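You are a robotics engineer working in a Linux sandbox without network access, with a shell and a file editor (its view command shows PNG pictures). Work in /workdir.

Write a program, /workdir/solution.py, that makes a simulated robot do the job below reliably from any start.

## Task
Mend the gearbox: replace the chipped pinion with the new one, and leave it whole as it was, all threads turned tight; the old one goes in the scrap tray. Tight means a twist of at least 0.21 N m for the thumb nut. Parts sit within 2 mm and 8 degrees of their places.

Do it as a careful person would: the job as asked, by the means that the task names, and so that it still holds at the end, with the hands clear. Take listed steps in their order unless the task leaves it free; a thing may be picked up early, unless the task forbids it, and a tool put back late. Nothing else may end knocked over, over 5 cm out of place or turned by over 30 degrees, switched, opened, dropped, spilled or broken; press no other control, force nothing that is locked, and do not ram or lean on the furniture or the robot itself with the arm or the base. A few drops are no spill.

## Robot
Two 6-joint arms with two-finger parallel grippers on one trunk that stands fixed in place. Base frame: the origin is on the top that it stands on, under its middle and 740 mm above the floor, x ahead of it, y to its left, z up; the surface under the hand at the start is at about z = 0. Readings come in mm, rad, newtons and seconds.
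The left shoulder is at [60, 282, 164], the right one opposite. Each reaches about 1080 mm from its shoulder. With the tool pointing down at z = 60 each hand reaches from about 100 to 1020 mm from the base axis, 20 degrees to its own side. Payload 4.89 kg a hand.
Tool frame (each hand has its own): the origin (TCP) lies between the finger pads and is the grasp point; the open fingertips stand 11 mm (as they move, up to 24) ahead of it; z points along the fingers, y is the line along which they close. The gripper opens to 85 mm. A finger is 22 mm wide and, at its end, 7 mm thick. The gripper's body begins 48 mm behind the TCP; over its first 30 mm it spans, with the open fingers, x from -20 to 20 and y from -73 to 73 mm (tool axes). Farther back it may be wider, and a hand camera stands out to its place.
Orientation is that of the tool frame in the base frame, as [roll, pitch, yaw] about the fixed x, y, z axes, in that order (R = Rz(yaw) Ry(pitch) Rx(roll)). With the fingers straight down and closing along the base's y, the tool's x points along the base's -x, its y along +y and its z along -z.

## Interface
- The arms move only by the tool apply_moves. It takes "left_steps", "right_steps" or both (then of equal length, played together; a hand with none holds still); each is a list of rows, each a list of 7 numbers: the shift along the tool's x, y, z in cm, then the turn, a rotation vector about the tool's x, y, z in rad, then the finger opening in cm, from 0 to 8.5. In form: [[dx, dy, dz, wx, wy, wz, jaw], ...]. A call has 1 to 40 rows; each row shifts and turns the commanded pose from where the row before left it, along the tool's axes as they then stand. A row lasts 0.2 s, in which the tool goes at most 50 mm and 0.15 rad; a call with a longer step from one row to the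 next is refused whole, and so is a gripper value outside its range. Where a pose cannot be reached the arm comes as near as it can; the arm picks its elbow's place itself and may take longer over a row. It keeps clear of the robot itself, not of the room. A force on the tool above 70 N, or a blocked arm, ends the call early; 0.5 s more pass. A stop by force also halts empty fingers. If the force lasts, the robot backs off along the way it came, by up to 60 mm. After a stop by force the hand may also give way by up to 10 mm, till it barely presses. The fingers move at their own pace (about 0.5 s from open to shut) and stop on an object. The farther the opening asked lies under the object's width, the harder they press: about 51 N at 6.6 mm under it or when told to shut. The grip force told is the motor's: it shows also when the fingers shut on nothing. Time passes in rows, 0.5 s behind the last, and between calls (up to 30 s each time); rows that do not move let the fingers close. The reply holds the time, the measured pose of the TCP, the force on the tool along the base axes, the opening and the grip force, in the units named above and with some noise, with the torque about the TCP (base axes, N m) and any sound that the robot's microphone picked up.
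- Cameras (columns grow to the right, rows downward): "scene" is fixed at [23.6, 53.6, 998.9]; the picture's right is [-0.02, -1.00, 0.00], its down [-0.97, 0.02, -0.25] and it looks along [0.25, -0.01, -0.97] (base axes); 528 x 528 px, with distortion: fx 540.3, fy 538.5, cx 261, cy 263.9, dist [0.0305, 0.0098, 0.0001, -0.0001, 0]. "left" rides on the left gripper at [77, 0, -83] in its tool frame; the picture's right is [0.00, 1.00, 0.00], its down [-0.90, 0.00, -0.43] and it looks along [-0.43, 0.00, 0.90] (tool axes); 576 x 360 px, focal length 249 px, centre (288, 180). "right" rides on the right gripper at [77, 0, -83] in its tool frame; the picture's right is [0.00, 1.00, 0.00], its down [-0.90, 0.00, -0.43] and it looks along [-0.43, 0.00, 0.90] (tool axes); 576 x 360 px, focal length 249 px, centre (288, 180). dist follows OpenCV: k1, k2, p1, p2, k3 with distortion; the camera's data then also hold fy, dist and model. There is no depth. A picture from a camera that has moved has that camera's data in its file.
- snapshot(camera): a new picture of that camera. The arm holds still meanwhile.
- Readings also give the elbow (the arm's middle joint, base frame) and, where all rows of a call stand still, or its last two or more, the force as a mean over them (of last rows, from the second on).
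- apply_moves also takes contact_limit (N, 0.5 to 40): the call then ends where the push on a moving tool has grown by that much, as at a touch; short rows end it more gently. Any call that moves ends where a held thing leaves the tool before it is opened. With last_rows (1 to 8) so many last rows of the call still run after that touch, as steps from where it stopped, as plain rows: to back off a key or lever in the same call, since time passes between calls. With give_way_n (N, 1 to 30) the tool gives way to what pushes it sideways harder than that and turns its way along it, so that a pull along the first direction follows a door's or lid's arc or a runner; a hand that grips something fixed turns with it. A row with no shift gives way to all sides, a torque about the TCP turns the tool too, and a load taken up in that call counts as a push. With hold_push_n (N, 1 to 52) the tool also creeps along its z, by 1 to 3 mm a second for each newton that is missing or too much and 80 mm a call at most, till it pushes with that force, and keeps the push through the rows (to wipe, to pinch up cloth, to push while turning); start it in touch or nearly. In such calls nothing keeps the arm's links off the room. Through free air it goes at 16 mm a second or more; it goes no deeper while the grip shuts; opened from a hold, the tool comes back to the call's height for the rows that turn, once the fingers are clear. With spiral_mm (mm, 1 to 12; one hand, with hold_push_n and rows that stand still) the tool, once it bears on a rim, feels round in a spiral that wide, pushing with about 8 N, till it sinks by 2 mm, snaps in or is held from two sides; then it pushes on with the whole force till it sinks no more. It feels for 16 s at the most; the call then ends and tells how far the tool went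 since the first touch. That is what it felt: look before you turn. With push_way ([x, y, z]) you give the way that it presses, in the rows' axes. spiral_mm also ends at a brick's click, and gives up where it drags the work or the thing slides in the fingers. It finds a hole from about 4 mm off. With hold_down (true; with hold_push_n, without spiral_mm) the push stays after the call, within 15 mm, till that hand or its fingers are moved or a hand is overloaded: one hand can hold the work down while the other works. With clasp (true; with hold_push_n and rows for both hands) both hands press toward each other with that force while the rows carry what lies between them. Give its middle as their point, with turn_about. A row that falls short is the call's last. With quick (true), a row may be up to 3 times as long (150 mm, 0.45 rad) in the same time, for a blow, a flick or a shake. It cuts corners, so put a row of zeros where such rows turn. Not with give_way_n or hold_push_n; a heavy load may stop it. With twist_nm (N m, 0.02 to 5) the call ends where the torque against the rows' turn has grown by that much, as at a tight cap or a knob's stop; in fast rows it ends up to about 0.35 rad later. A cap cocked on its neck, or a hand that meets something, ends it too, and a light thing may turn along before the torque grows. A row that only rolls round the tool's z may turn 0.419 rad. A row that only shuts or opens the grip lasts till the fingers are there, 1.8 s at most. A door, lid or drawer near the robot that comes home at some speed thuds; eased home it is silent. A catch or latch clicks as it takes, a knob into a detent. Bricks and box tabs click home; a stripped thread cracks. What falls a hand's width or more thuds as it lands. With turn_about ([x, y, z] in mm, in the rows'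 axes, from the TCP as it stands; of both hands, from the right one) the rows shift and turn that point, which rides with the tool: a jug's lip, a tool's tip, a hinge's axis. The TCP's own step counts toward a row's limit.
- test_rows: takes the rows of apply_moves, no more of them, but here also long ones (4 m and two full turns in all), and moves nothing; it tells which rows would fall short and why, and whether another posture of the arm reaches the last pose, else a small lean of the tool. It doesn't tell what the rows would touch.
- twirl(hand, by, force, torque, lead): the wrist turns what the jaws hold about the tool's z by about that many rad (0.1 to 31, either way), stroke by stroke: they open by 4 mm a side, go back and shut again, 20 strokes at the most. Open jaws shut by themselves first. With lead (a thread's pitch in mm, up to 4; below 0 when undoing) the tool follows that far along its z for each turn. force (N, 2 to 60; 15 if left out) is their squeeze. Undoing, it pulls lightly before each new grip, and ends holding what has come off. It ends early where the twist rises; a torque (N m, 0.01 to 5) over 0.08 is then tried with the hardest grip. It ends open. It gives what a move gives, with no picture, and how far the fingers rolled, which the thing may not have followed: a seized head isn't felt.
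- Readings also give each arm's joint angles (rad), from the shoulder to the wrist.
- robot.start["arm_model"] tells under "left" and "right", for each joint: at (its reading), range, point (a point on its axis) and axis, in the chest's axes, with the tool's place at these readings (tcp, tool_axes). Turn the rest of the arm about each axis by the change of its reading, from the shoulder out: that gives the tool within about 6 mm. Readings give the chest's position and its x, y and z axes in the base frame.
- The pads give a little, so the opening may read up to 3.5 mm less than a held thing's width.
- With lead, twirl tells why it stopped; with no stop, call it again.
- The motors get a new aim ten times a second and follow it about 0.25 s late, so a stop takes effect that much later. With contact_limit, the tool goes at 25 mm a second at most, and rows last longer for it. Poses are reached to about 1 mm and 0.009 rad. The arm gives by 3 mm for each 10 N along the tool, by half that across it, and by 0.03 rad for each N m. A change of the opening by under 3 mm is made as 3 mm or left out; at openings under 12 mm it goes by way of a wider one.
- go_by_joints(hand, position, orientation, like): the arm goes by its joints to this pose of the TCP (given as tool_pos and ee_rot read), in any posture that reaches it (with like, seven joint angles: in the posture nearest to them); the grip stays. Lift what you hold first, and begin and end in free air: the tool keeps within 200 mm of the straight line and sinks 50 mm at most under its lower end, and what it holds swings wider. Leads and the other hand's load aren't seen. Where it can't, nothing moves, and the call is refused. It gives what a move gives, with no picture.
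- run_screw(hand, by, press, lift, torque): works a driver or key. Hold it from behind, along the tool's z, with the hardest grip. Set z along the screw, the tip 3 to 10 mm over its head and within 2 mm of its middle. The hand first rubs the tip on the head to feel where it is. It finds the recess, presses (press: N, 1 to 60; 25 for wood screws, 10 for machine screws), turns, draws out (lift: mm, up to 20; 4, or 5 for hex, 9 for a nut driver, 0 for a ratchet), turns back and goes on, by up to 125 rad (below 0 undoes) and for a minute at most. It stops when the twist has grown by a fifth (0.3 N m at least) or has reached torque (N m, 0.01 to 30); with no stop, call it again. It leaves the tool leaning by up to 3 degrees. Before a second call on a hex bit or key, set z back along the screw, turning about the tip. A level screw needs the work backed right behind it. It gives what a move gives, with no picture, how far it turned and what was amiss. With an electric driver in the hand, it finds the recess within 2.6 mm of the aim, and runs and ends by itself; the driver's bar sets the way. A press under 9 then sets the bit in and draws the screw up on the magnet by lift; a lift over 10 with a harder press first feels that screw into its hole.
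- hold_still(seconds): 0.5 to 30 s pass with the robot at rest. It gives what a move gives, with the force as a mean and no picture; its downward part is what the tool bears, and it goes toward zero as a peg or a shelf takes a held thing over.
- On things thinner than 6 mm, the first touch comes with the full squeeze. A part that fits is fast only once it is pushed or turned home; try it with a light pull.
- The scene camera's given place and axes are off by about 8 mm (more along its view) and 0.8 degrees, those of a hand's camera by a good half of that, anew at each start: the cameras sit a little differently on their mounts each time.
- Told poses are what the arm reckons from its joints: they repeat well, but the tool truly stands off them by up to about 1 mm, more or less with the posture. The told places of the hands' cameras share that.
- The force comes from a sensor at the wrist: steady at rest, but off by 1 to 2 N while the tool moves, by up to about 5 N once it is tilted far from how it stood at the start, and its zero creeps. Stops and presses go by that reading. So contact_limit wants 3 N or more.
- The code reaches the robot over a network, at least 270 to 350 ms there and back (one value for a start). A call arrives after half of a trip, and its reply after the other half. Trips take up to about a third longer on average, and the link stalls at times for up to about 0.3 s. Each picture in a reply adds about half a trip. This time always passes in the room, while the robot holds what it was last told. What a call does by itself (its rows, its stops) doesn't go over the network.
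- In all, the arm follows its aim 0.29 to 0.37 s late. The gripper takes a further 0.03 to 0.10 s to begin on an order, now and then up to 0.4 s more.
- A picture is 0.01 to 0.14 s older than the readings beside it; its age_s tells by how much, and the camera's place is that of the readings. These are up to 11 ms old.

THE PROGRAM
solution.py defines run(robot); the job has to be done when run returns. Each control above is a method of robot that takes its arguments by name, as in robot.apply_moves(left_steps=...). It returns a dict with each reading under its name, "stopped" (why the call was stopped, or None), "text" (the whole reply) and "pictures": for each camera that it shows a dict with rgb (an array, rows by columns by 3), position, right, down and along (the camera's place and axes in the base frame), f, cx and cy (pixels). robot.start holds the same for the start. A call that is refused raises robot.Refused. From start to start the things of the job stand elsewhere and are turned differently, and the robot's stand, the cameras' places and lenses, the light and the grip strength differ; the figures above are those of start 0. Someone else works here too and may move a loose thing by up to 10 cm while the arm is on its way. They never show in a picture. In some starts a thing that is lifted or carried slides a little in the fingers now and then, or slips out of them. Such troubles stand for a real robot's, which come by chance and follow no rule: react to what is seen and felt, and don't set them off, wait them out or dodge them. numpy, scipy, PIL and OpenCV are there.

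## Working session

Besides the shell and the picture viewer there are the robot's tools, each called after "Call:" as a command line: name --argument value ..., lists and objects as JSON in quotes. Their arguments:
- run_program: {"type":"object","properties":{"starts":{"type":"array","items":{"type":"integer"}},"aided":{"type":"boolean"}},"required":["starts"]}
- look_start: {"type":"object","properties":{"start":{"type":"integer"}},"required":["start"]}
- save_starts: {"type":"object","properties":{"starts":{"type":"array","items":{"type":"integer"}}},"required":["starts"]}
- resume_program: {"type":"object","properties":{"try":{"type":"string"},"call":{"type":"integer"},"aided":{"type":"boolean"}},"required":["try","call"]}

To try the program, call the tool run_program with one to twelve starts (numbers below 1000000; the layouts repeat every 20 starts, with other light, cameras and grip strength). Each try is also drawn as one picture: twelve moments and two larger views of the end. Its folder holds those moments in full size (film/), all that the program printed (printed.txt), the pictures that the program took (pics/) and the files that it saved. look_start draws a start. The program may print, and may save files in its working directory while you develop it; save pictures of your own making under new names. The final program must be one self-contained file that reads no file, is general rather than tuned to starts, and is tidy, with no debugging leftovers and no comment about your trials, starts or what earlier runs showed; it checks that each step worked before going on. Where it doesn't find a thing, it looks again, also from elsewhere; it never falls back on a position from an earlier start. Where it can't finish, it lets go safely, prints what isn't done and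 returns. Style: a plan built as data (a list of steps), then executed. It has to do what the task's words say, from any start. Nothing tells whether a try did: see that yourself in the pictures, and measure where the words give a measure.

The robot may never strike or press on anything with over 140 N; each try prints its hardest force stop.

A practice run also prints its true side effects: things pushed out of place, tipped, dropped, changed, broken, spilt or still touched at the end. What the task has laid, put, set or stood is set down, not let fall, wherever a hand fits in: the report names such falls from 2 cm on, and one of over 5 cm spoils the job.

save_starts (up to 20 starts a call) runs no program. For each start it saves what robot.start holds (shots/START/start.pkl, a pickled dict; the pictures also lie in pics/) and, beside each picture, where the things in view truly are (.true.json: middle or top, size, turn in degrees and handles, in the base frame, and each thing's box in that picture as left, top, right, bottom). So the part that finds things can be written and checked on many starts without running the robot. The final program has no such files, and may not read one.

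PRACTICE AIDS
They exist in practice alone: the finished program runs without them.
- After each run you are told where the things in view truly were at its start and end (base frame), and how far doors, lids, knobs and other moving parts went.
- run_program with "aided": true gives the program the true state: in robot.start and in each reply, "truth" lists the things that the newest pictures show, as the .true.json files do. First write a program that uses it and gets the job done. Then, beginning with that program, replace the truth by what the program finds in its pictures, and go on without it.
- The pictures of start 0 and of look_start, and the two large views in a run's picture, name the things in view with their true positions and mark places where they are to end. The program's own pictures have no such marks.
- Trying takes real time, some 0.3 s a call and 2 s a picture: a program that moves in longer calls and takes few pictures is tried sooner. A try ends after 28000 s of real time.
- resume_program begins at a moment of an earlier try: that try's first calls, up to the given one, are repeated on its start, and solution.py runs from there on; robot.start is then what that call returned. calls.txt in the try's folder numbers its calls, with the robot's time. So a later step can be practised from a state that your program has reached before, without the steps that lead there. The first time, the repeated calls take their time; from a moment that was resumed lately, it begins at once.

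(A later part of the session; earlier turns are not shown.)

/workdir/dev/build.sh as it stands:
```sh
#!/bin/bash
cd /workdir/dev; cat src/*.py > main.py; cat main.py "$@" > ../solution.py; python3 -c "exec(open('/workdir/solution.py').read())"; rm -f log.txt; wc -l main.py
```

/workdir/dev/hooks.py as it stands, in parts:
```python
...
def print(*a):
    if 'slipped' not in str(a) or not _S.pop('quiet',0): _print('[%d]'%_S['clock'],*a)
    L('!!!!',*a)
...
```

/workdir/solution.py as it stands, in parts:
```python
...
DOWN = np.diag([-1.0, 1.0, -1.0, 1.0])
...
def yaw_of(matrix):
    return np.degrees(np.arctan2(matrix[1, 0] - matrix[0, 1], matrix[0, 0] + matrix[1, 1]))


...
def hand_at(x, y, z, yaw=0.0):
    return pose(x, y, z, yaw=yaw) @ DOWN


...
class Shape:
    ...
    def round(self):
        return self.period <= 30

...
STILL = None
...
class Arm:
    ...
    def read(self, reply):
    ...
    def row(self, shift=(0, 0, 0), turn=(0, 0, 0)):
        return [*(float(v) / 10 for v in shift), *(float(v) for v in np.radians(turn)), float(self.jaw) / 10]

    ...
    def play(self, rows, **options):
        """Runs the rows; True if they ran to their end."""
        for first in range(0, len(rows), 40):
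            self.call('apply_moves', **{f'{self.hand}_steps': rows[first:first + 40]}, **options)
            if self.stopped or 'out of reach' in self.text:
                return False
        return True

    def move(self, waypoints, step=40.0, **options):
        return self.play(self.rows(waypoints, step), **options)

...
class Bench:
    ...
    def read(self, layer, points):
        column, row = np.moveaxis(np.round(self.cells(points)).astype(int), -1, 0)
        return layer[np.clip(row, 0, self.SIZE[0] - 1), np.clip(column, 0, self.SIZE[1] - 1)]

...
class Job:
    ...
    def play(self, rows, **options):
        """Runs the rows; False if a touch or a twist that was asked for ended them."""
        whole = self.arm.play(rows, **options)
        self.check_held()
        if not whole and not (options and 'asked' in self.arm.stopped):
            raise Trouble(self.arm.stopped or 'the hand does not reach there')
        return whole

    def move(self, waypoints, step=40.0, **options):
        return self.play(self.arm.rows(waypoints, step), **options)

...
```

Call:
run_program --starts '[200,201,202,203,204,205,206,207,208,209]'

```text
start 200: the program ran to its end; ended at 664 s after 229 calls; force stops 0; side effects: none; picture: runs/042_start200/film.png
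truly, at the start (base frame, mm): ring gear middle [300.0, 120.0, 25.0], turned -90.0 degrees; sun gear middle [300.0, 120.0, 49.0], turned -90.0 degrees; pinion middle [313.0, -100.0, 14.0], turned 110.0 degrees; pinion middle [338.0, 120.0, 30.0], turned 10.0 degrees; pinion middle [281.0, 152.0, 30.0], turned 130.0 degrees; pin spider middle [309.0, 120.0, 54.0], turned -90.0 degrees; bearing bridge middle [300.0, 120.0, 71.0], turned -90.0 degrees; thumb nut middle [300.0, 215.0, 87.0], turned -90.0 degrees; thumb nut middle [300.0, 25.0, 87.0], turned -90.0 degrees; drive knob middle [300.0, 120.0, 94.0], turned -90.0 degrees; chipped pinion middle [281.0, 88.0, 30.0], turned -110.0 degrees; scrap tray top [177.0, -96.0, 4.0], turned -125.0 degrees; shim carton middle [710.0, 450.0, 22.0], turned -96.0 degrees; gearbox leaflet middle [585.0, 116.0, 133.0], turned -77.0 degrees; circlip carton middle [710.0, -210.0, 30.0], turned -86.0 degrees; seal carton middle [710.0, 565.0, 26.0], turned -91.0 degrees
truly, at the end (base frame, mm): ring gear middle [300.0, 120.0, 25.0], turned -90.0 degrees; sun gear middle [300.0, 120.0, 49.0], turned -94.0 degrees; pinion middle [281.0, 87.0, 30.0], turned 171.0 degrees; pinion middle [338.0, 120.0, 30.0], turned 12.0 degrees; pinion middle [282.0, 152.0, 30.0], turned 132.0 degrees; pin spider middle [310.0, 120.0, 54.0], turned -90.0 degrees; bearing bridge middle [301.0, 120.0, 71.0], turned -90.0 degrees; thumb nut middle [300.0, 215.0, 87.0], turned 58.0 degrees; thumb nut middle [300.0, 25.0, 87.0], turned 124.0 degrees; drive knob middle [300.0, 120.0, 94.0], turned -90.0 degrees; chipped pinion middle [178.0, -95.0, 18.0], turned 130.0 degrees; scrap tray top [177.0, -96.0, 4.0], turned -125.0 degrees; gearbox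 leaflet middle [585.0, 116.0, 133.0], turned -77.0 degrees; scrap tray middle [177.0, -96.0, 15.0], turned -125.0 degrees
The gearbox is mended.

start 201: the program ran to its end; ended at 639 s after 224 calls; force stops 0; side effects: none; picture: runs/042_start201/film.png
truly, at the start (base frame, mm): ring gear middle [200.0, 120.0, 25.0], turned -90.0 degrees; sun gear middle [200.0, 120.0, 49.0], turned -90.0 degrees; pinion middle [172.0, -82.0, 14.0], turned 166.0 degrees; pinion middle [238.0, 120.0, 30.0], turned 10.0 degrees; pinion middle [181.0, 152.0, 30.0], turned 130.0 degrees; pin spider middle [209.0, 120.0, 54.0], turned -90.0 degrees; bearing bridge middle [200.0, 120.0, 71.0], turned -90.0 degrees; thumb nut middle [200.0, 215.0, 87.0], turned -90.0 degrees; thumb nut middle [200.0, 25.0, 87.0], turned -90.0 degrees; drive knob middle [200.0, 120.0, 94.0], turned -90.0 degrees; chipped pinion middle [181.0, 88.0, 30.0], turned -110.0 degrees; scrap tray top [157.0, -209.0, 4.0], turned -125.0 degrees; shim carton middle [610.0, 450.0, 22.0], turned -96.0 degrees; gearbox leaflet middle [471.0, 142.0, 133.0], turned -92.0 degrees; seal carton middle [610.0, 565.0, 26.0], turned -91.0 degrees; circlip carton middle [610.0, -210.0, 30.0], turned -86.0 degrees
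truly, at the end (base frame, mm): ring gear middle [200.0, 120.0, 25.0], turned -90.0 degrees; sun gear middle [200.0, 120.0, 49.0], turned -90.0 degrees; pinion middle [181.0, 88.0, 30.0], turned -150.0 degrees; pinion middle [237.0, 120.0, 30.0], turned 10.0 degrees; pinion middle [181.0, 152.0, 30.0], turned 130.0 degrees; pin spider middle [210.0, 120.0, 54.0], turned -90.0 degrees; bearing bridge middle [200.0, 119.0, 71.0], turned -90.0 degrees; thumb nut middle [200.0, 215.0, 87.0], turned 120.0 degrees; thumb nut middle [200.0, 25.0, 87.0], turned 112.0 degrees; drive knob middle [200.0, 120.0, 94.0], turned -90.0 degrees; chipped pinion middle [157.0, -208.0, 18.0], turned 117.0 degrees; scrap tray top [157.0, -209.0, 4.0], turned -125.0 degrees; gearbox leaflet middle [471.0, 142.0, 133.0], turned -92.0 degrees; scrap tray middle [157.0, -209.0, 15.0], turned -125.0 degrees
The gearbox is mended.

start 202: the program ran to its end; ended at 629 s after 221 calls; force stops 0; side effects: none; picture: runs/042_start202/film.png
truly, at the start (base frame, mm): ring gear middle [250.0, 70.0, 25.0], turned -90.0 degrees; sun gear middle [250.0, 70.0, 49.0], turned -90.0 degrees; pinion middle [378.0, 74.0, 14.0], turned -92.0 degrees; pinion middle [288.0, 70.0, 30.0], turned 10.0 degrees; pinion middle [231.0, 102.0, 30.0], turned 130.0 degrees; pin spider middle [259.0, 70.0, 54.0], turned -90.0 degrees; bearing bridge middle [250.0, 70.0, 71.0], turned -90.0 degrees; thumb nut middle [250.0, 165.0, 87.0], turned -90.0 degrees; thumb nut middle [250.0, -25.0, 87.0], turned -90.0 degrees; drive knob middle [250.0, 70.0, 94.0], turned -90.0 degrees; chipped pinion middle [231.0, 38.0, 30.0], turned -110.0 degrees; scrap tray top [164.0, -222.0, 4.0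], turned -69.0 degrees; circlip carton middle [660.0, -260.0, 30.0], turned -86.0 degrees; gearbox leaflet middle [523.0, 53.0, 133.0], turned -88.0 degrees; grease carton middle [660.0, -375.0, 26.0], turned -91.0 degrees; shim carton middle [660.0, 400.0, 22.0], turned -96.0 degrees
truly, at the end (base frame, mm): ring gear middle [250.0, 70.0, 25.0], turned -90.0 degrees; sun gear middle [250.0, 70.0, 49.0], turned -90.0 degrees; pinion middle [231.0, 38.0, 30.0], turned -30.0 degrees; pinion middle [288.0, 70.0, 30.0], turned 10.0 degrees; pinion middle [231.0, 103.0, 30.0], turned 130.0 degrees; pin spider middle [260.0, 70.0, 54.0], turned -90.0 degrees; bearing bridge middle [250.0, 69.0, 71.0], turned -90.0 degrees; thumb nut middle [250.0, 165.0, 87.0], turned 120.0 degrees; thumb nut middle [250.0, -25.0, 87.0], turned 113.0 degrees; drive knob middle [250.0, 70.0, 94.0], turned -90.0 degrees; chipped pinion middle [163.0, -221.0, 18.0], turned 117.0 degrees; scrap tray top [164.0, -222.0, 4.0], turned -69.0 degrees; gearbox leaflet middle [523.0, 53.0, 133.0], turned -88.0 degrees; scrap tray middle [164.0, -222.0, 15.0], turned -69.0 degrees
The gearbox is mended.

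start 203: the program ran to its end; ended at 629 s after 220 calls; force stops 0; side effects: none; picture: runs/042_start203/film.png
truly, at the start (base frame, mm): ring gear middle [300.0, 120.0, 25.0], turned -90.0 degrees; sun gear middle [300.0, 120.0, 49.0], turned -90.0 degrees; pinion middle [206.0, -92.0, 14.0], turned 23.0 degrees; pinion middle [338.0, 120.0, 30.0], turned 10.0 degrees; pinion middle [281.0, 152.0, 30.0], turned 130.0 degrees; pin spider middle [309.0, 120.0, 54.0], turned -90.0 degrees; bearing bridge middle [300.0, 120.0, 71.0], turned -90.0 degrees; thumb nut middle [300.0, 215.0, 87.0], turned -90.0 degrees; thumb nut middle [300.0, 25.0, 87.0], turned -90.0 degrees; drive knob middle [300.0, 120.0, 94.0], turned -90.0 degrees; chipped pinion middle [281.0, 88.0, 30.0], turned -110.0 degrees; scrap tray top [336.0, -195.0, 4.0], turned -39.0 degrees; gearbox leaflet middle [552.0, 25.0, 133.0], turned -93.0 degrees; scrap tray middle [336.0, -195.0, 15.0], turned -39.0 degrees; grease carton middle [710.0, -325.0, 26.0], turned -91.0 degrees
truly, at the end (base frame, mm): ring gear middle [300.0, 120.0, 25.0], turned -90.0 degrees; sun gear middle [300.0, 120.0, 49.0], turned -90.0 degrees; pinion middle [281.0, 87.0, 30.0], turned 90.0 degrees; pinion middle [338.0, 120.0, 30.0], turned 10.0 degrees; pinion middle [281.0, 152.0, 30.0], turned 130.0 degrees; pin spider middle [309.0, 120.0, 54.0], turned -90.0 degrees; bearing bridge middle [300.0, 121.0, 71.0], turned -90.0 degrees; thumb nut middle [300.0, 215.0, 87.0], turned 119.0 degrees; thumb nut middle [300.0, 25.0, 87.0], turned 121.0 degrees; drive knob middle [300.0, 120.0, 94.0], turned -90.0 degrees; chipped pinion middle [335.0, -195.0, 18.0], turned 141.0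 degrees; scrap tray top [336.0, -195.0, 4.0], turned -39.0 degrees; gearbox leaflet middle [552.0, 25.0, 133.0], turned -93.0 degrees; scrap tray middle [336.0, -195.0, 15.0], turned -39.0 degrees
The gearbox is mended.

start 204: the program ran to its end; ended at 618 s after 227 calls; force stops 0; side effects: none; picture: runs/042_start204/film.png
truly, at the start (base frame, mm): ring gear middle [300.0, 120.0, 25.0], turned -90.0 degrees; sun gear middle [300.0, 120.0, 49.0], turned -90.0 degrees; pinion middle [338.0, 120.0, 30.0], turned 10.0 degrees; pinion middle [281.0, 152.0, 30.0], turned 130.0 degrees; pin spider middle [309.0, 120.0, 54.0], turned -90.0 degrees; bearing bridge middle [300.0, 120.0, 71.0], turned -90.0 degrees; thumb nut middle [300.0, 215.0, 87.0], turned -90.0 degrees; thumb nut middle [300.0, 25.0, 87.0], turned -90.0 degrees; drive knob middle [300.0, 120.0, 94.0], turned -90.0 degrees; chipped pinion middle [281.0, 88.0, 30.0], turned -110.0 degrees; shim carton middle [710.0, 450.0, 22.0], turned -96.0 degrees; seal carton middle [710.0, 565.0, 26.0], turned -91.0 degrees; gearbox leaflet middle [611.0, 109.0, 133.0], turned -103.0 degrees; scrap tray middle [271.0, -173.0, 15.0], turned 86.0 degrees; bearing carton middle [710.0, 680.0, 30.0], turned -86.0 degrees; circlip carton middle [710.0, -210.0, 30.0], turned -86.0 degrees
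truly, at the end (base frame, mm): ring gear middle [300.0, 120.0, 25.0], turned -90.0 degrees; sun gear middle [300.0, 120.0, 49.0], turned -90.0 degrees; pinion middle [281.0, 87.0, 30.0], turned 170.0 degrees; pinion middle [338.0, 120.0, 30.0], turned 10.0 degrees; pinion middle [281.0, 153.0, 30.0], turned 130.0 degrees; pin spider middle [309.0, 120.0, 54.0], turned -90.0 degrees; bearing bridge middle [300.0, 119.0, 71.0], turned -90.0 degrees; thumb nut middle [300.0, 215.0, 87.0], turned -5.0 degrees; thumb nut middle [300.0, 25.0, 87.0], turned 124.0 degrees; drive knob middle [300.0, 120.0, 94.0], turned -89.0 degrees; chipped pinion middle [269.0, -171.0, 18.0], turned 131.0 degrees; scrap tray top [271.0, -173.0, 4.0], turned 86.0 degrees; gearbox leaflet middle [611.0, 109.0, 133.0], turned -103.0 degrees; scrap tray middle [271.0, -173.0, 15.0], turned 86.0 degrees
The gearbox is mended.

start 205: the program ran to its end; ended at 637 s after 224 calls; force stops 0; side effects: none; picture: runs/042_start205/film.png
truly, at the start (base frame, mm): ring gear middle [300.0, 120.0, 25.0], turned -90.0 degrees; sun gear middle [300.0, 120.0, 49.0], turned -90.0 degrees; pinion middle [338.0, 120.0, 30.0], turned 10.0 degrees; pinion middle [281.0, 152.0, 30.0], turned 130.0 degrees; pin spider middle [309.0, 120.0, 54.0], turned -90.0 degrees; bearing bridge middle [300.0, 120.0, 71.0], turned -90.0 degrees; thumb nut middle [300.0, 215.0, 87.0], turned -90.0 degrees; thumb nut middle [300.0, 25.0, 87.0], turned -90.0 degrees; drive knob middle [300.0, 120.0, 94.0], turned -90.0 degrees; chipped pinion middle [281.0, 87.0, 30.0], turned -110.0 degrees; circlip carton middle [710.0, -210.0, 30.0], turned -86.0 degrees; grease carton middle [710.0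, -325.0, 26.0], turned -91.0 degrees; shim carton middle [710.0, 450.0, 22.0], turned -96.0 degrees; gearbox leaflet middle [566.0, 124.0, 133.0], turned -87.0 degrees; seal carton middle [710.0, 565.0, 26.0], turned -91.0 degrees
truly, at the end (base frame, mm): ring gear middle [300.0, 120.0, 25.0], turned -90.0 degrees; sun gear middle [300.0, 120.0, 49.0], turned -91.0 degrees; pinion middle [281.0, 87.0, 30.0], turned -90.0 degrees; pinion middle [338.0, 120.0, 30.0], turned 10.0 degrees; pinion middle [281.0, 152.0, 30.0], turned 130.0 degrees; pin spider middle [310.0, 119.0, 54.0], turned -90.0 degrees; bearing bridge middle [301.0, 120.0, 71.0], turned -90.0 degrees; thumb nut middle [300.0, 215.0, 87.0], turned -48.0 degrees; thumb nut middle [300.0, 25.0, 87.0], turned 127.0 degrees; drive knob middle [300.0, 120.0, 94.0], turned -92.0 degrees; chipped pinion middle [211.0, -214.0, 18.0], turned 125.0 degrees; scrap tray top [211.0, -215.0, 4.0], turned -86.0 degrees; gearbox leaflet middle [566.0, 124.0, 133.0], turned -87.0 degrees; scrap tray middle [211.0, -215.0, 15.0], turned -86.0 degrees
The gearbox is mended.

start 206: the program ran to its end; ended at 630 s after 221 calls; force stops 0; side effects: none; picture: runs/042_start206/film.png
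truly, at the start (base frame, mm): ring gear middle [300.0, 120.0, 25.0], turned -90.0 degrees; sun gear middle [300.0, 120.0, 49.0], turned -90.0 degrees; pinion middle [338.0, 120.0, 30.0], turned 10.0 degrees; pinion middle [281.0, 152.0, 30.0], turned 130.0 degrees; pin spider middle [309.0, 120.0, 54.0], turned -90.0 degrees; bearing bridge middle [300.0, 120.0, 71.0], turned -90.0 degrees; thumb nut middle [300.0, 215.0, 87.0], turned -90.0 degrees; thumb nut middle [300.0, 25.0, 87.0], turned -90.0 degrees; drive knob middle [300.0, 120.0, 94.0], turned -90.0 degrees; chipped pinion middle [281.0, 88.0, 30.0], turned -110.0 degrees; scrap tray top [323.0, -125.0, 4.0], turned -97.0 degrees; gearbox leaflet middle [531.0, 80.0, 133.0], turned -90.0 degrees; circlip carton middle [710.0, -210.0, 30.0], turned -86.0 degrees; scrap tray middle [323.0, -125.0, 15.0], turned -97.0 degrees; grease carton middle [710.0, -325.0, 26.0], turned -91.0 degrees; shim carton middle [710.0, 450.0, 22.0], turned -96.0 degrees
truly, at the end (base frame, mm): ring gear middle [300.0, 120.0, 25.0], turned -90.0 degrees; sun gear middle [300.0, 120.0, 49.0], turned -91.0 degrees; pinion middle [281.0, 87.0, 30.0], turned -49.0 degrees; pinion middle [338.0, 120.0, 30.0], turned 10.0 degrees; pinion middle [281.0, 152.0, 30.0], turned 130.0 degrees; pin spider middle [309.0, 120.0, 54.0], turned -90.0 degrees; bearing bridge middle [300.0, 119.0, 71.0], turned -90.0 degrees; thumb nut middle [300.0, 215.0, 87.0], turned 126.0 degrees; thumb nut middle [300.0, 25.0, 87.0], turned 123.0 degrees; drive knob middle [300.0, 120.0, 94.0], turned -90.0 degrees; chipped pinion middle [322.0, -125.0, 18.0], turned 134.0 degrees; scrap tray top [323.0, -125.0, 4.0], turned -97.0 degrees;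 gearbox leaflet middle [531.0, 80.0, 133.0], turned -90.0 degrees; scrap tray middle [323.0, -125.0, 15.0], turned -97.0 degrees
The gearbox is mended.

start 207: the program ran to its end; ended at 670 s after 239 calls; force stops 0; side effects: none; picture: runs/042_start207/film.png
truly, at the start (base frame, mm): ring gear middle [300.0, 120.0, 25.0], turned -90.0 degrees; sun gear middle [300.0, 120.0, 49.0], turned -90.0 degrees; pinion middle [137.0, -100.0, 14.0], turned -140.0 degrees; pinion middle [338.0, 120.0, 30.0], turned 10.0 degrees; pinion middle [281.0, 152.0, 30.0], turned 130.0 degrees; pin spider middle [309.0, 120.0, 54.0], turned -90.0 degrees; bearing bridge middle [300.0, 120.0, 71.0], turned -90.0 degrees; thumb nut middle [300.0, 215.0, 87.0], turned -90.0 degrees; thumb nut middle [300.0, 25.0, 87.0], turned -90.0 degrees; drive knob middle [300.0, 120.0, 94.0], turned -90.0 degrees; chipped pinion middle [281.0, 88.0, 30.0], turned -110.0 degrees; scrap tray top [356.0, -158.0, 4.0], turned -67.0 degrees; gearbox leaflet middle [606.0, 159.0, 133.0], turned -103.0 degrees; circlip carton middle [710.0, -210.0, 30.0], turned -86.0 degrees; shim carton middle [710.0, 450.0, 22.0], turned -96.0 degrees; scrap tray middle [356.0, -158.0, 15.0], turned -67.0 degrees
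truly, at the end (base frame, mm): ring gear middle [300.0, 120.0, 25.0], turned -90.0 degrees; sun gear middle [300.0, 120.0, 49.0], turned -91.0 degrees; pinion middle [281.0, 88.0, 30.0], turned -49.0 degrees; pinion middle [338.0, 120.0, 30.0], turned 10.0 degrees; pinion middle [281.0, 152.0, 30.0], turned 130.0 degrees; pin spider middle [310.0, 120.0, 54.0], turned -90.0 degrees; bearing bridge middle [300.0, 120.0, 71.0], turned -90.0 degrees; thumb nut middle [300.0, 215.0, 87.0], turned 127.0 degrees; thumb nut middle [300.0, 25.0, 87.0], turned 118.0 degrees; drive knob middle [300.0, 120.0, 94.0], turned -90.0 degrees; chipped pinion middle [357.0, -158.0, 18.0], turned 134.0 degrees; scrap tray top [356.0, -158.0, 4.0], turned -67.0 degrees; gearbox leaflet middle [606.0, 159.0, 133.0], turned -103.0 degrees; scrap tray middle [356.0, -158.0, 15.0], turned -67.0 degrees
The gearbox is mended.

start 208: the program ran to its end; ended at 622 s after 223 calls; force stops 0; side effects: none; picture: runs/042_start208/film.png
truly, at the start (base frame, mm): ring gear middle [250.0, 70.0, 25.0], turned -90.0 degrees; sun gear middle [250.0, 70.0, 49.0], turned -90.0 degrees; pinion middle [145.0, -109.0, 14.0], turned 61.0 degrees; pinion middle [288.0, 70.0, 30.0], turned 10.0 degrees; pinion middle [231.0, 102.0, 30.0], turned 130.0 degrees; pin spider middle [259.0, 70.0, 54.0], turned -90.0 degrees; bearing bridge middle [250.0, 70.0, 71.0], turned -90.0 degrees; thumb nut middle [250.0, 165.0, 87.0], turned -90.0 degrees; thumb nut middle [250.0, -25.0, 87.0], turned -90.0 degrees; drive knob middle [250.0, 70.0, 94.0], turned -90.0 degrees; chipped pinion middle [231.0, 37.0, 30.0], turned -110.0 degrees; scrap tray top [260.0, -220.0, 4.0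], turned -175.0 degrees; gearbox leaflet middle [484.0, 33.0, 133.0], turned -83.0 degrees; circlip carton middle [660.0, -260.0, 30.0], turned -86.0 degrees; shim carton middle [660.0, 400.0, 22.0], turned -96.0 degrees; grease carton middle [660.0, -375.0, 26.0], turned -91.0 degrees
truly, at the end (base frame, mm): ring gear middle [250.0, 70.0, 25.0], turned -90.0 degrees; sun gear middle [250.0, 70.0, 49.0], turned -89.0 degrees; pinion middle [231.0, 37.0, 30.0], turned 129.0 degrees; pinion middle [288.0, 70.0, 30.0], turned 10.0 degrees; pinion middle [231.0, 103.0, 30.0], turned 130.0 degrees; pin spider middle [260.0, 70.0, 54.0], turned -90.0 degrees; bearing bridge middle [250.0, 70.0, 71.0], turned -90.0 degrees; thumb nut middle [250.0, 165.0, 87.0], turned 129.0 degrees; thumb nut middle [250.0, -25.0, 87.0], turned 114.0 degrees; drive knob middle [250.0, 70.0, 94.0], turned -91.0 degrees; chipped pinion middle [260.0, -219.0, 18.0], turned 129.0 degrees; scrap tray top [260.0, -220.0, 4.0], turned -175.0 degrees; gearbox leaflet middle [484.0, 33.0, 133.0], turned -83.0 degrees; scrap tray middle [260.0, -220.0, 15.0], turned -175.0 degrees
The gearbox is mended.

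start 209: the program ran to its end; ended at 616 s after 221 calls; force stops 0; side effects: none; picture: runs/042_start209/film.png
truly, at the start (base frame, mm): ring gear middle [300.0, 120.0, 25.0], turned -90.0 degrees; sun gear middle [300.0, 120.0, 49.0], turned -90.0 degrees; pinion middle [353.0, -112.0, 14.0], turned 63.0 degrees; pinion middle [338.0, 120.0, 30.0], turned 10.0 degrees; pinion middle [281.0, 152.0, 30.0], turned 130.0 degrees; pin spider middle [309.0, 120.0, 54.0], turned -90.0 degrees; bearing bridge middle [300.0, 120.0, 71.0], turned -90.0 degrees; thumb nut middle [300.0, 215.0, 87.0], turned -90.0 degrees; thumb nut middle [300.0, 25.0, 87.0], turned -90.0 degrees; drive knob middle [300.0, 120.0, 94.0], turned -90.0 degrees; chipped pinion middle [281.0, 88.0, 30.0], turned -110.0 degrees; scrap tray top [212.0, -196.0, 4.0], turned -85.0 degrees; gearbox leaflet middle [531.0, 25.0, 133.0], turned -94.0 degrees; circlip carton middle [710.0, -210.0, 30.0], turned -86.0 degrees; grease carton middle [710.0, -325.0, 26.0], turned -91.0 degrees; shim carton middle [710.0, 450.0, 22.0], turned -96.0 degrees
truly, at the end (base frame, mm): ring gear middle [300.0, 120.0, 25.0], turned -90.0 degrees; sun gear middle [300.0, 120.0, 49.0], turned -90.0 degrees; pinion middle [282.0, 88.0, 30.0], turned 131.0 degrees; pinion middle [338.0, 120.0, 30.0], turned 10.0 degrees; pinion middle [281.0, 152.0, 30.0], turned 130.0 degrees; pin spider middle [310.0, 120.0, 54.0], turned -90.0 degrees; bearing bridge middle [300.0, 120.0, 71.0], turned -90.0 degrees; thumb nut middle [300.0, 215.0, 87.0], turned 128.0 degrees; thumb nut middle [300.0, 25.0, 87.0], turned 125.0 degrees; drive knob middle [300.0, 120.0, 94.0], turned -90.0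 degrees; chipped pinion middle [211.0, -195.0, 18.0], turned 125.0 degrees; scrap tray top [212.0, -196.0, 4.0], turned -85.0 degrees; gearbox leaflet middle [531.0, 25.0, 133.0], turned -94.0 degrees; scrap tray middle [212.0, -196.0, 15.0], turned -85.0 degrees
The gearbox is mended.
```

```bash
cd /workdir/dev; cp ../solution.py final_042.py; rm -rf src_042; cp -r src src_042; tail -3 ../runs/042_start205/calls.txt; cat > probe.py <<'E'

def run(robot):
    robot.start['arm_model']={h:dict(point=[[60,413*s,0]]*6+[[500,286*s,0]],at=[0],axis=[[0,0,1]]) for h,s in (('left',1),('right',-1))}
    arm=Arm(robot,'left')
    for y in (215,25):
        arm.jaw=42.; arm.move([hand_at(300,y,200,0),STILL]); arm.move([hand_at(300,y,102,0)],step=5.,contact_limit=6)
        arm.jaw=0.; arm.play([arm.row()]); r=robot.hold_still(seconds=1); t0=r['left_wrist_torque'][2]; y0=yaw_of(arm.tool@DOWN); out=[]
        for k in range(5):
            r=robot.apply_moves(left_steps=[arm.row(turn=(0,0,0.6))]+[arm.row()]*3); arm.read(r); out.append((round(yaw_of(arm.tool@DOWN)-y0,1),round(r['left_wrist_torque'][2]-t0,2)))
        print('nut at y',y,'(hand turned in degrees, twist in N m):',out)
        arm.jaw=42.; arm.play([arm.row()]); arm.move([hand_at(300,y,200,0)],step=10.)
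E
./build.sh probe.py
```

```text
222 633.5 s apply_moves
223 633.8 s snapshot
224 636.9 s apply_moves
1548 main.py
```

View /workdir/runs/042_start205/film.png

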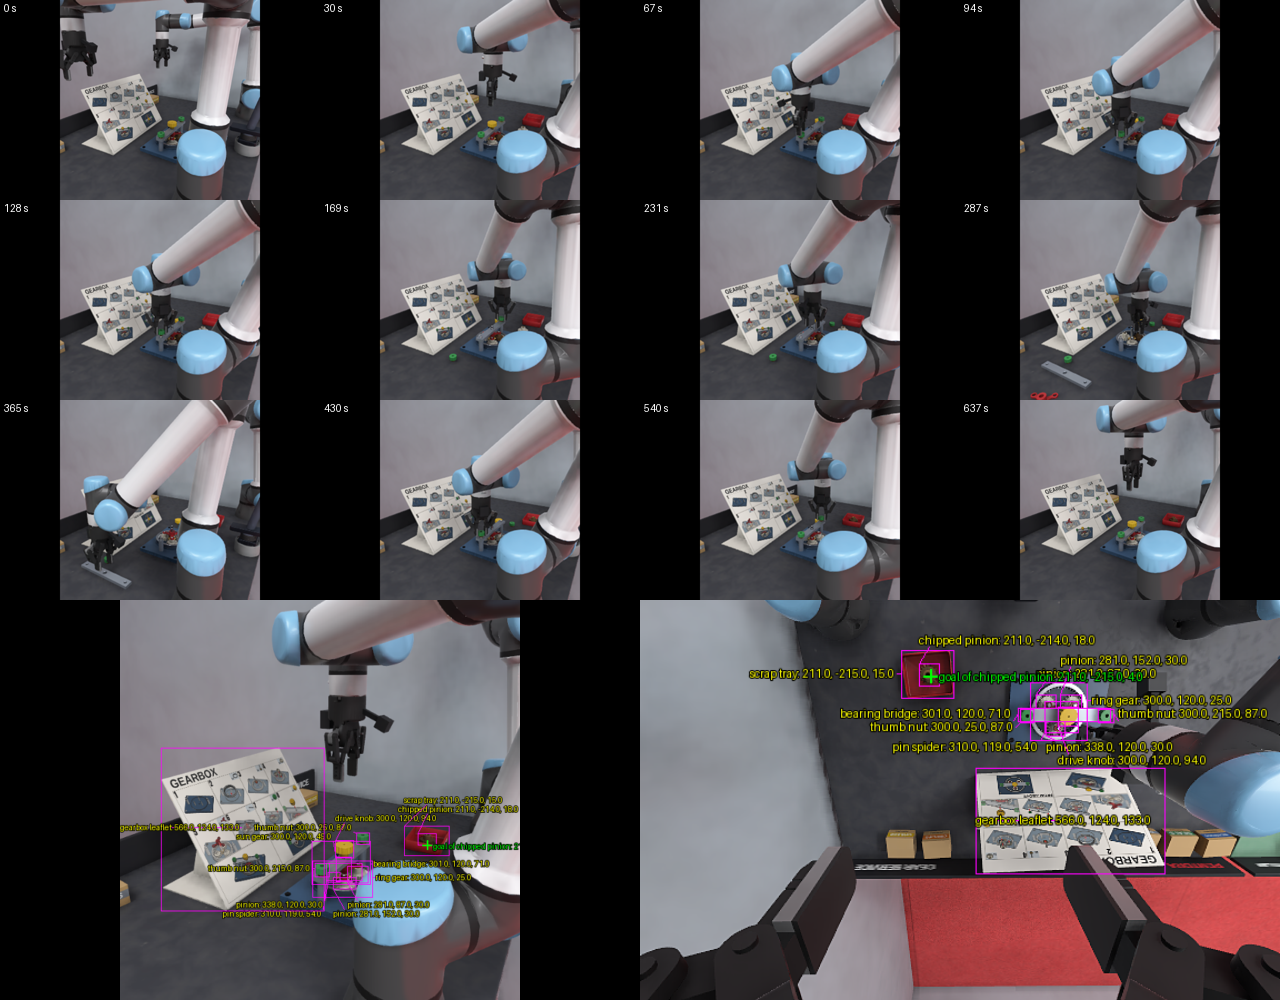

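```bash
cd /workdir/dev; sed -i 's/for k in range(5):/for k in range(25):/; s/^        print(.nut at y/            if abs(out[-1][1])>0.33: break\n&/' probe.py; cat probe.py; ./build.sh probe.py
```

```text
def run(robot):
    robot.start['arm_model']={h:dict(point=[[60,413*s,0]]*6+[[500,286*s,0]],at=[0],axis=[[0,0,1]]) for h,s in (('left',1),('right',-1))}
    arm=Arm(robot,'left')
    for y in (215,25):
        arm.jaw=42.; arm.move([hand_at(300,y,200,0),STILL]); arm.move([hand_at(300,y,102,0)],step=5.,contact_limit=6)
        arm.jaw=0.; arm.play([arm.row()]); r=robot.hold_still(seconds=1); t0=r['left_wrist_torque'][2]; y0=yaw_of(arm.tool@DOWN); out=[]
        for k in range(25):
            r=robot.apply_moves(left_steps=[arm.row(turn=(0,0,0.6))]+[arm.row()]*3); arm.read(r); out.append((round(yaw_of(arm.tool@DOWN)-y0,1),round(r['left_wrist_torque'][2]-t0,2)))
            if abs(out[-1][1])>0.33: break
        print('nut at y',y,'(hand turned in degrees, twist in N m):',out)
        arm.jaw=42.; arm.play([arm.row()]); arm.move([hand_at(300,y,200,0)],step=10.)
1548 main.py
```

Call:
resume_program --try "042_start205" --call 224

```text
start 205: the program ran to its end; ended at 680 s after 19 calls; force stops 0; side effects: none; picture: runs/043_start205/film.png
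truly, at the start (base frame, mm): ring gear middle [300.0, 120.0, 25.0], turned -90.0 degrees; sun gear middle [300.0, 120.0, 49.0], turned -90.0 degrees; pinion middle [338.0, 120.0, 30.0], turned 10.0 degrees; pinion middle [281.0, 152.0, 30.0], turned 130.0 degrees; pin spider middle [309.0, 120.0, 54.0], turned -90.0 degrees; bearing bridge middle [300.0, 120.0, 71.0], turned -90.0 degrees; thumb nut middle [300.0, 215.0, 87.0], turned -90.0 degrees; thumb nut middle [300.0, 25.0, 87.0], turned -90.0 degrees; drive knob middle [300.0, 120.0, 94.0], turned -90.0 degrees; chipped pinion middle [281.0, 87.0, 30.0], turned -110.0 degrees; circlip carton middle [710.0, -210.0, 30.0], turned -86.0 degrees; grease carton middle [710.0, -325.0, 26.0], turned -91.0 degrees; shim carton middle [710.0, 450.0, 22.0], turned -96.0 degrees; gearbox leaflet middle [566.0, 124.0, 133.0], turned -87.0 degrees; seal carton middle [710.0, 565.0, 26.0], turned -91.0 degrees
truly, at the end (base frame, mm): ring gear middle [300.0, 120.0, 25.0], turned -90.0 degrees; sun gear middle [300.0, 120.0, 49.0], turned -91.0 degrees; pinion middle [281.0, 87.0, 30.0], turned -90.0 degrees; pinion middle [338.0, 120.0, 30.0], turned 10.0 degrees; pinion middle [281.0, 152.0, 30.0], turned 130.0 degrees; pin spider middle [310.0, 119.0, 54.0], turned -90.0 degrees; bearing bridge middle [301.0, 120.0, 71.0], turned -90.0 degrees; thumb nut middle [300.0, 215.0, 87.0], turned -47.0 degrees; thumb nut middle [300.0, 25.0, 87.0], turned 127.0 degrees; drive knob middle [300.0, 120.0, 94.0], turned -92.0 degrees; chipped pinion middle [211.0, -214.0, 18.0], turned 125.0 degrees; scrap tray top [211.0, -215.0, 4.0], turned -86.0 degrees; gearbox leaflet middle [566.0, 124.0, 133.0], turned -87.0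 degrees; scrap tray middle [211.0, -215.0, 15.0], turned -86.0 degrees
nut at y 215 (hand turned in degrees, twist in N m): [(np.float64(-0.6), 0.15), (np.float64(-1.3), 0.08), (np.float64(-1.8), 0.58)]
nut at y 25 (hand turned in degrees, twist in N m): [(np.float64(-0.6), 0.17), (np.float64(-1.2), 0.11), (np.float64(-1.7), 0.2), (np.float64(-2.4), 0.37)]
```

```bash
cd /workdir/dev; ./build.sh; cmp final_042.py ../solution.py && echo same
```

```text
1548 main.py
same
```

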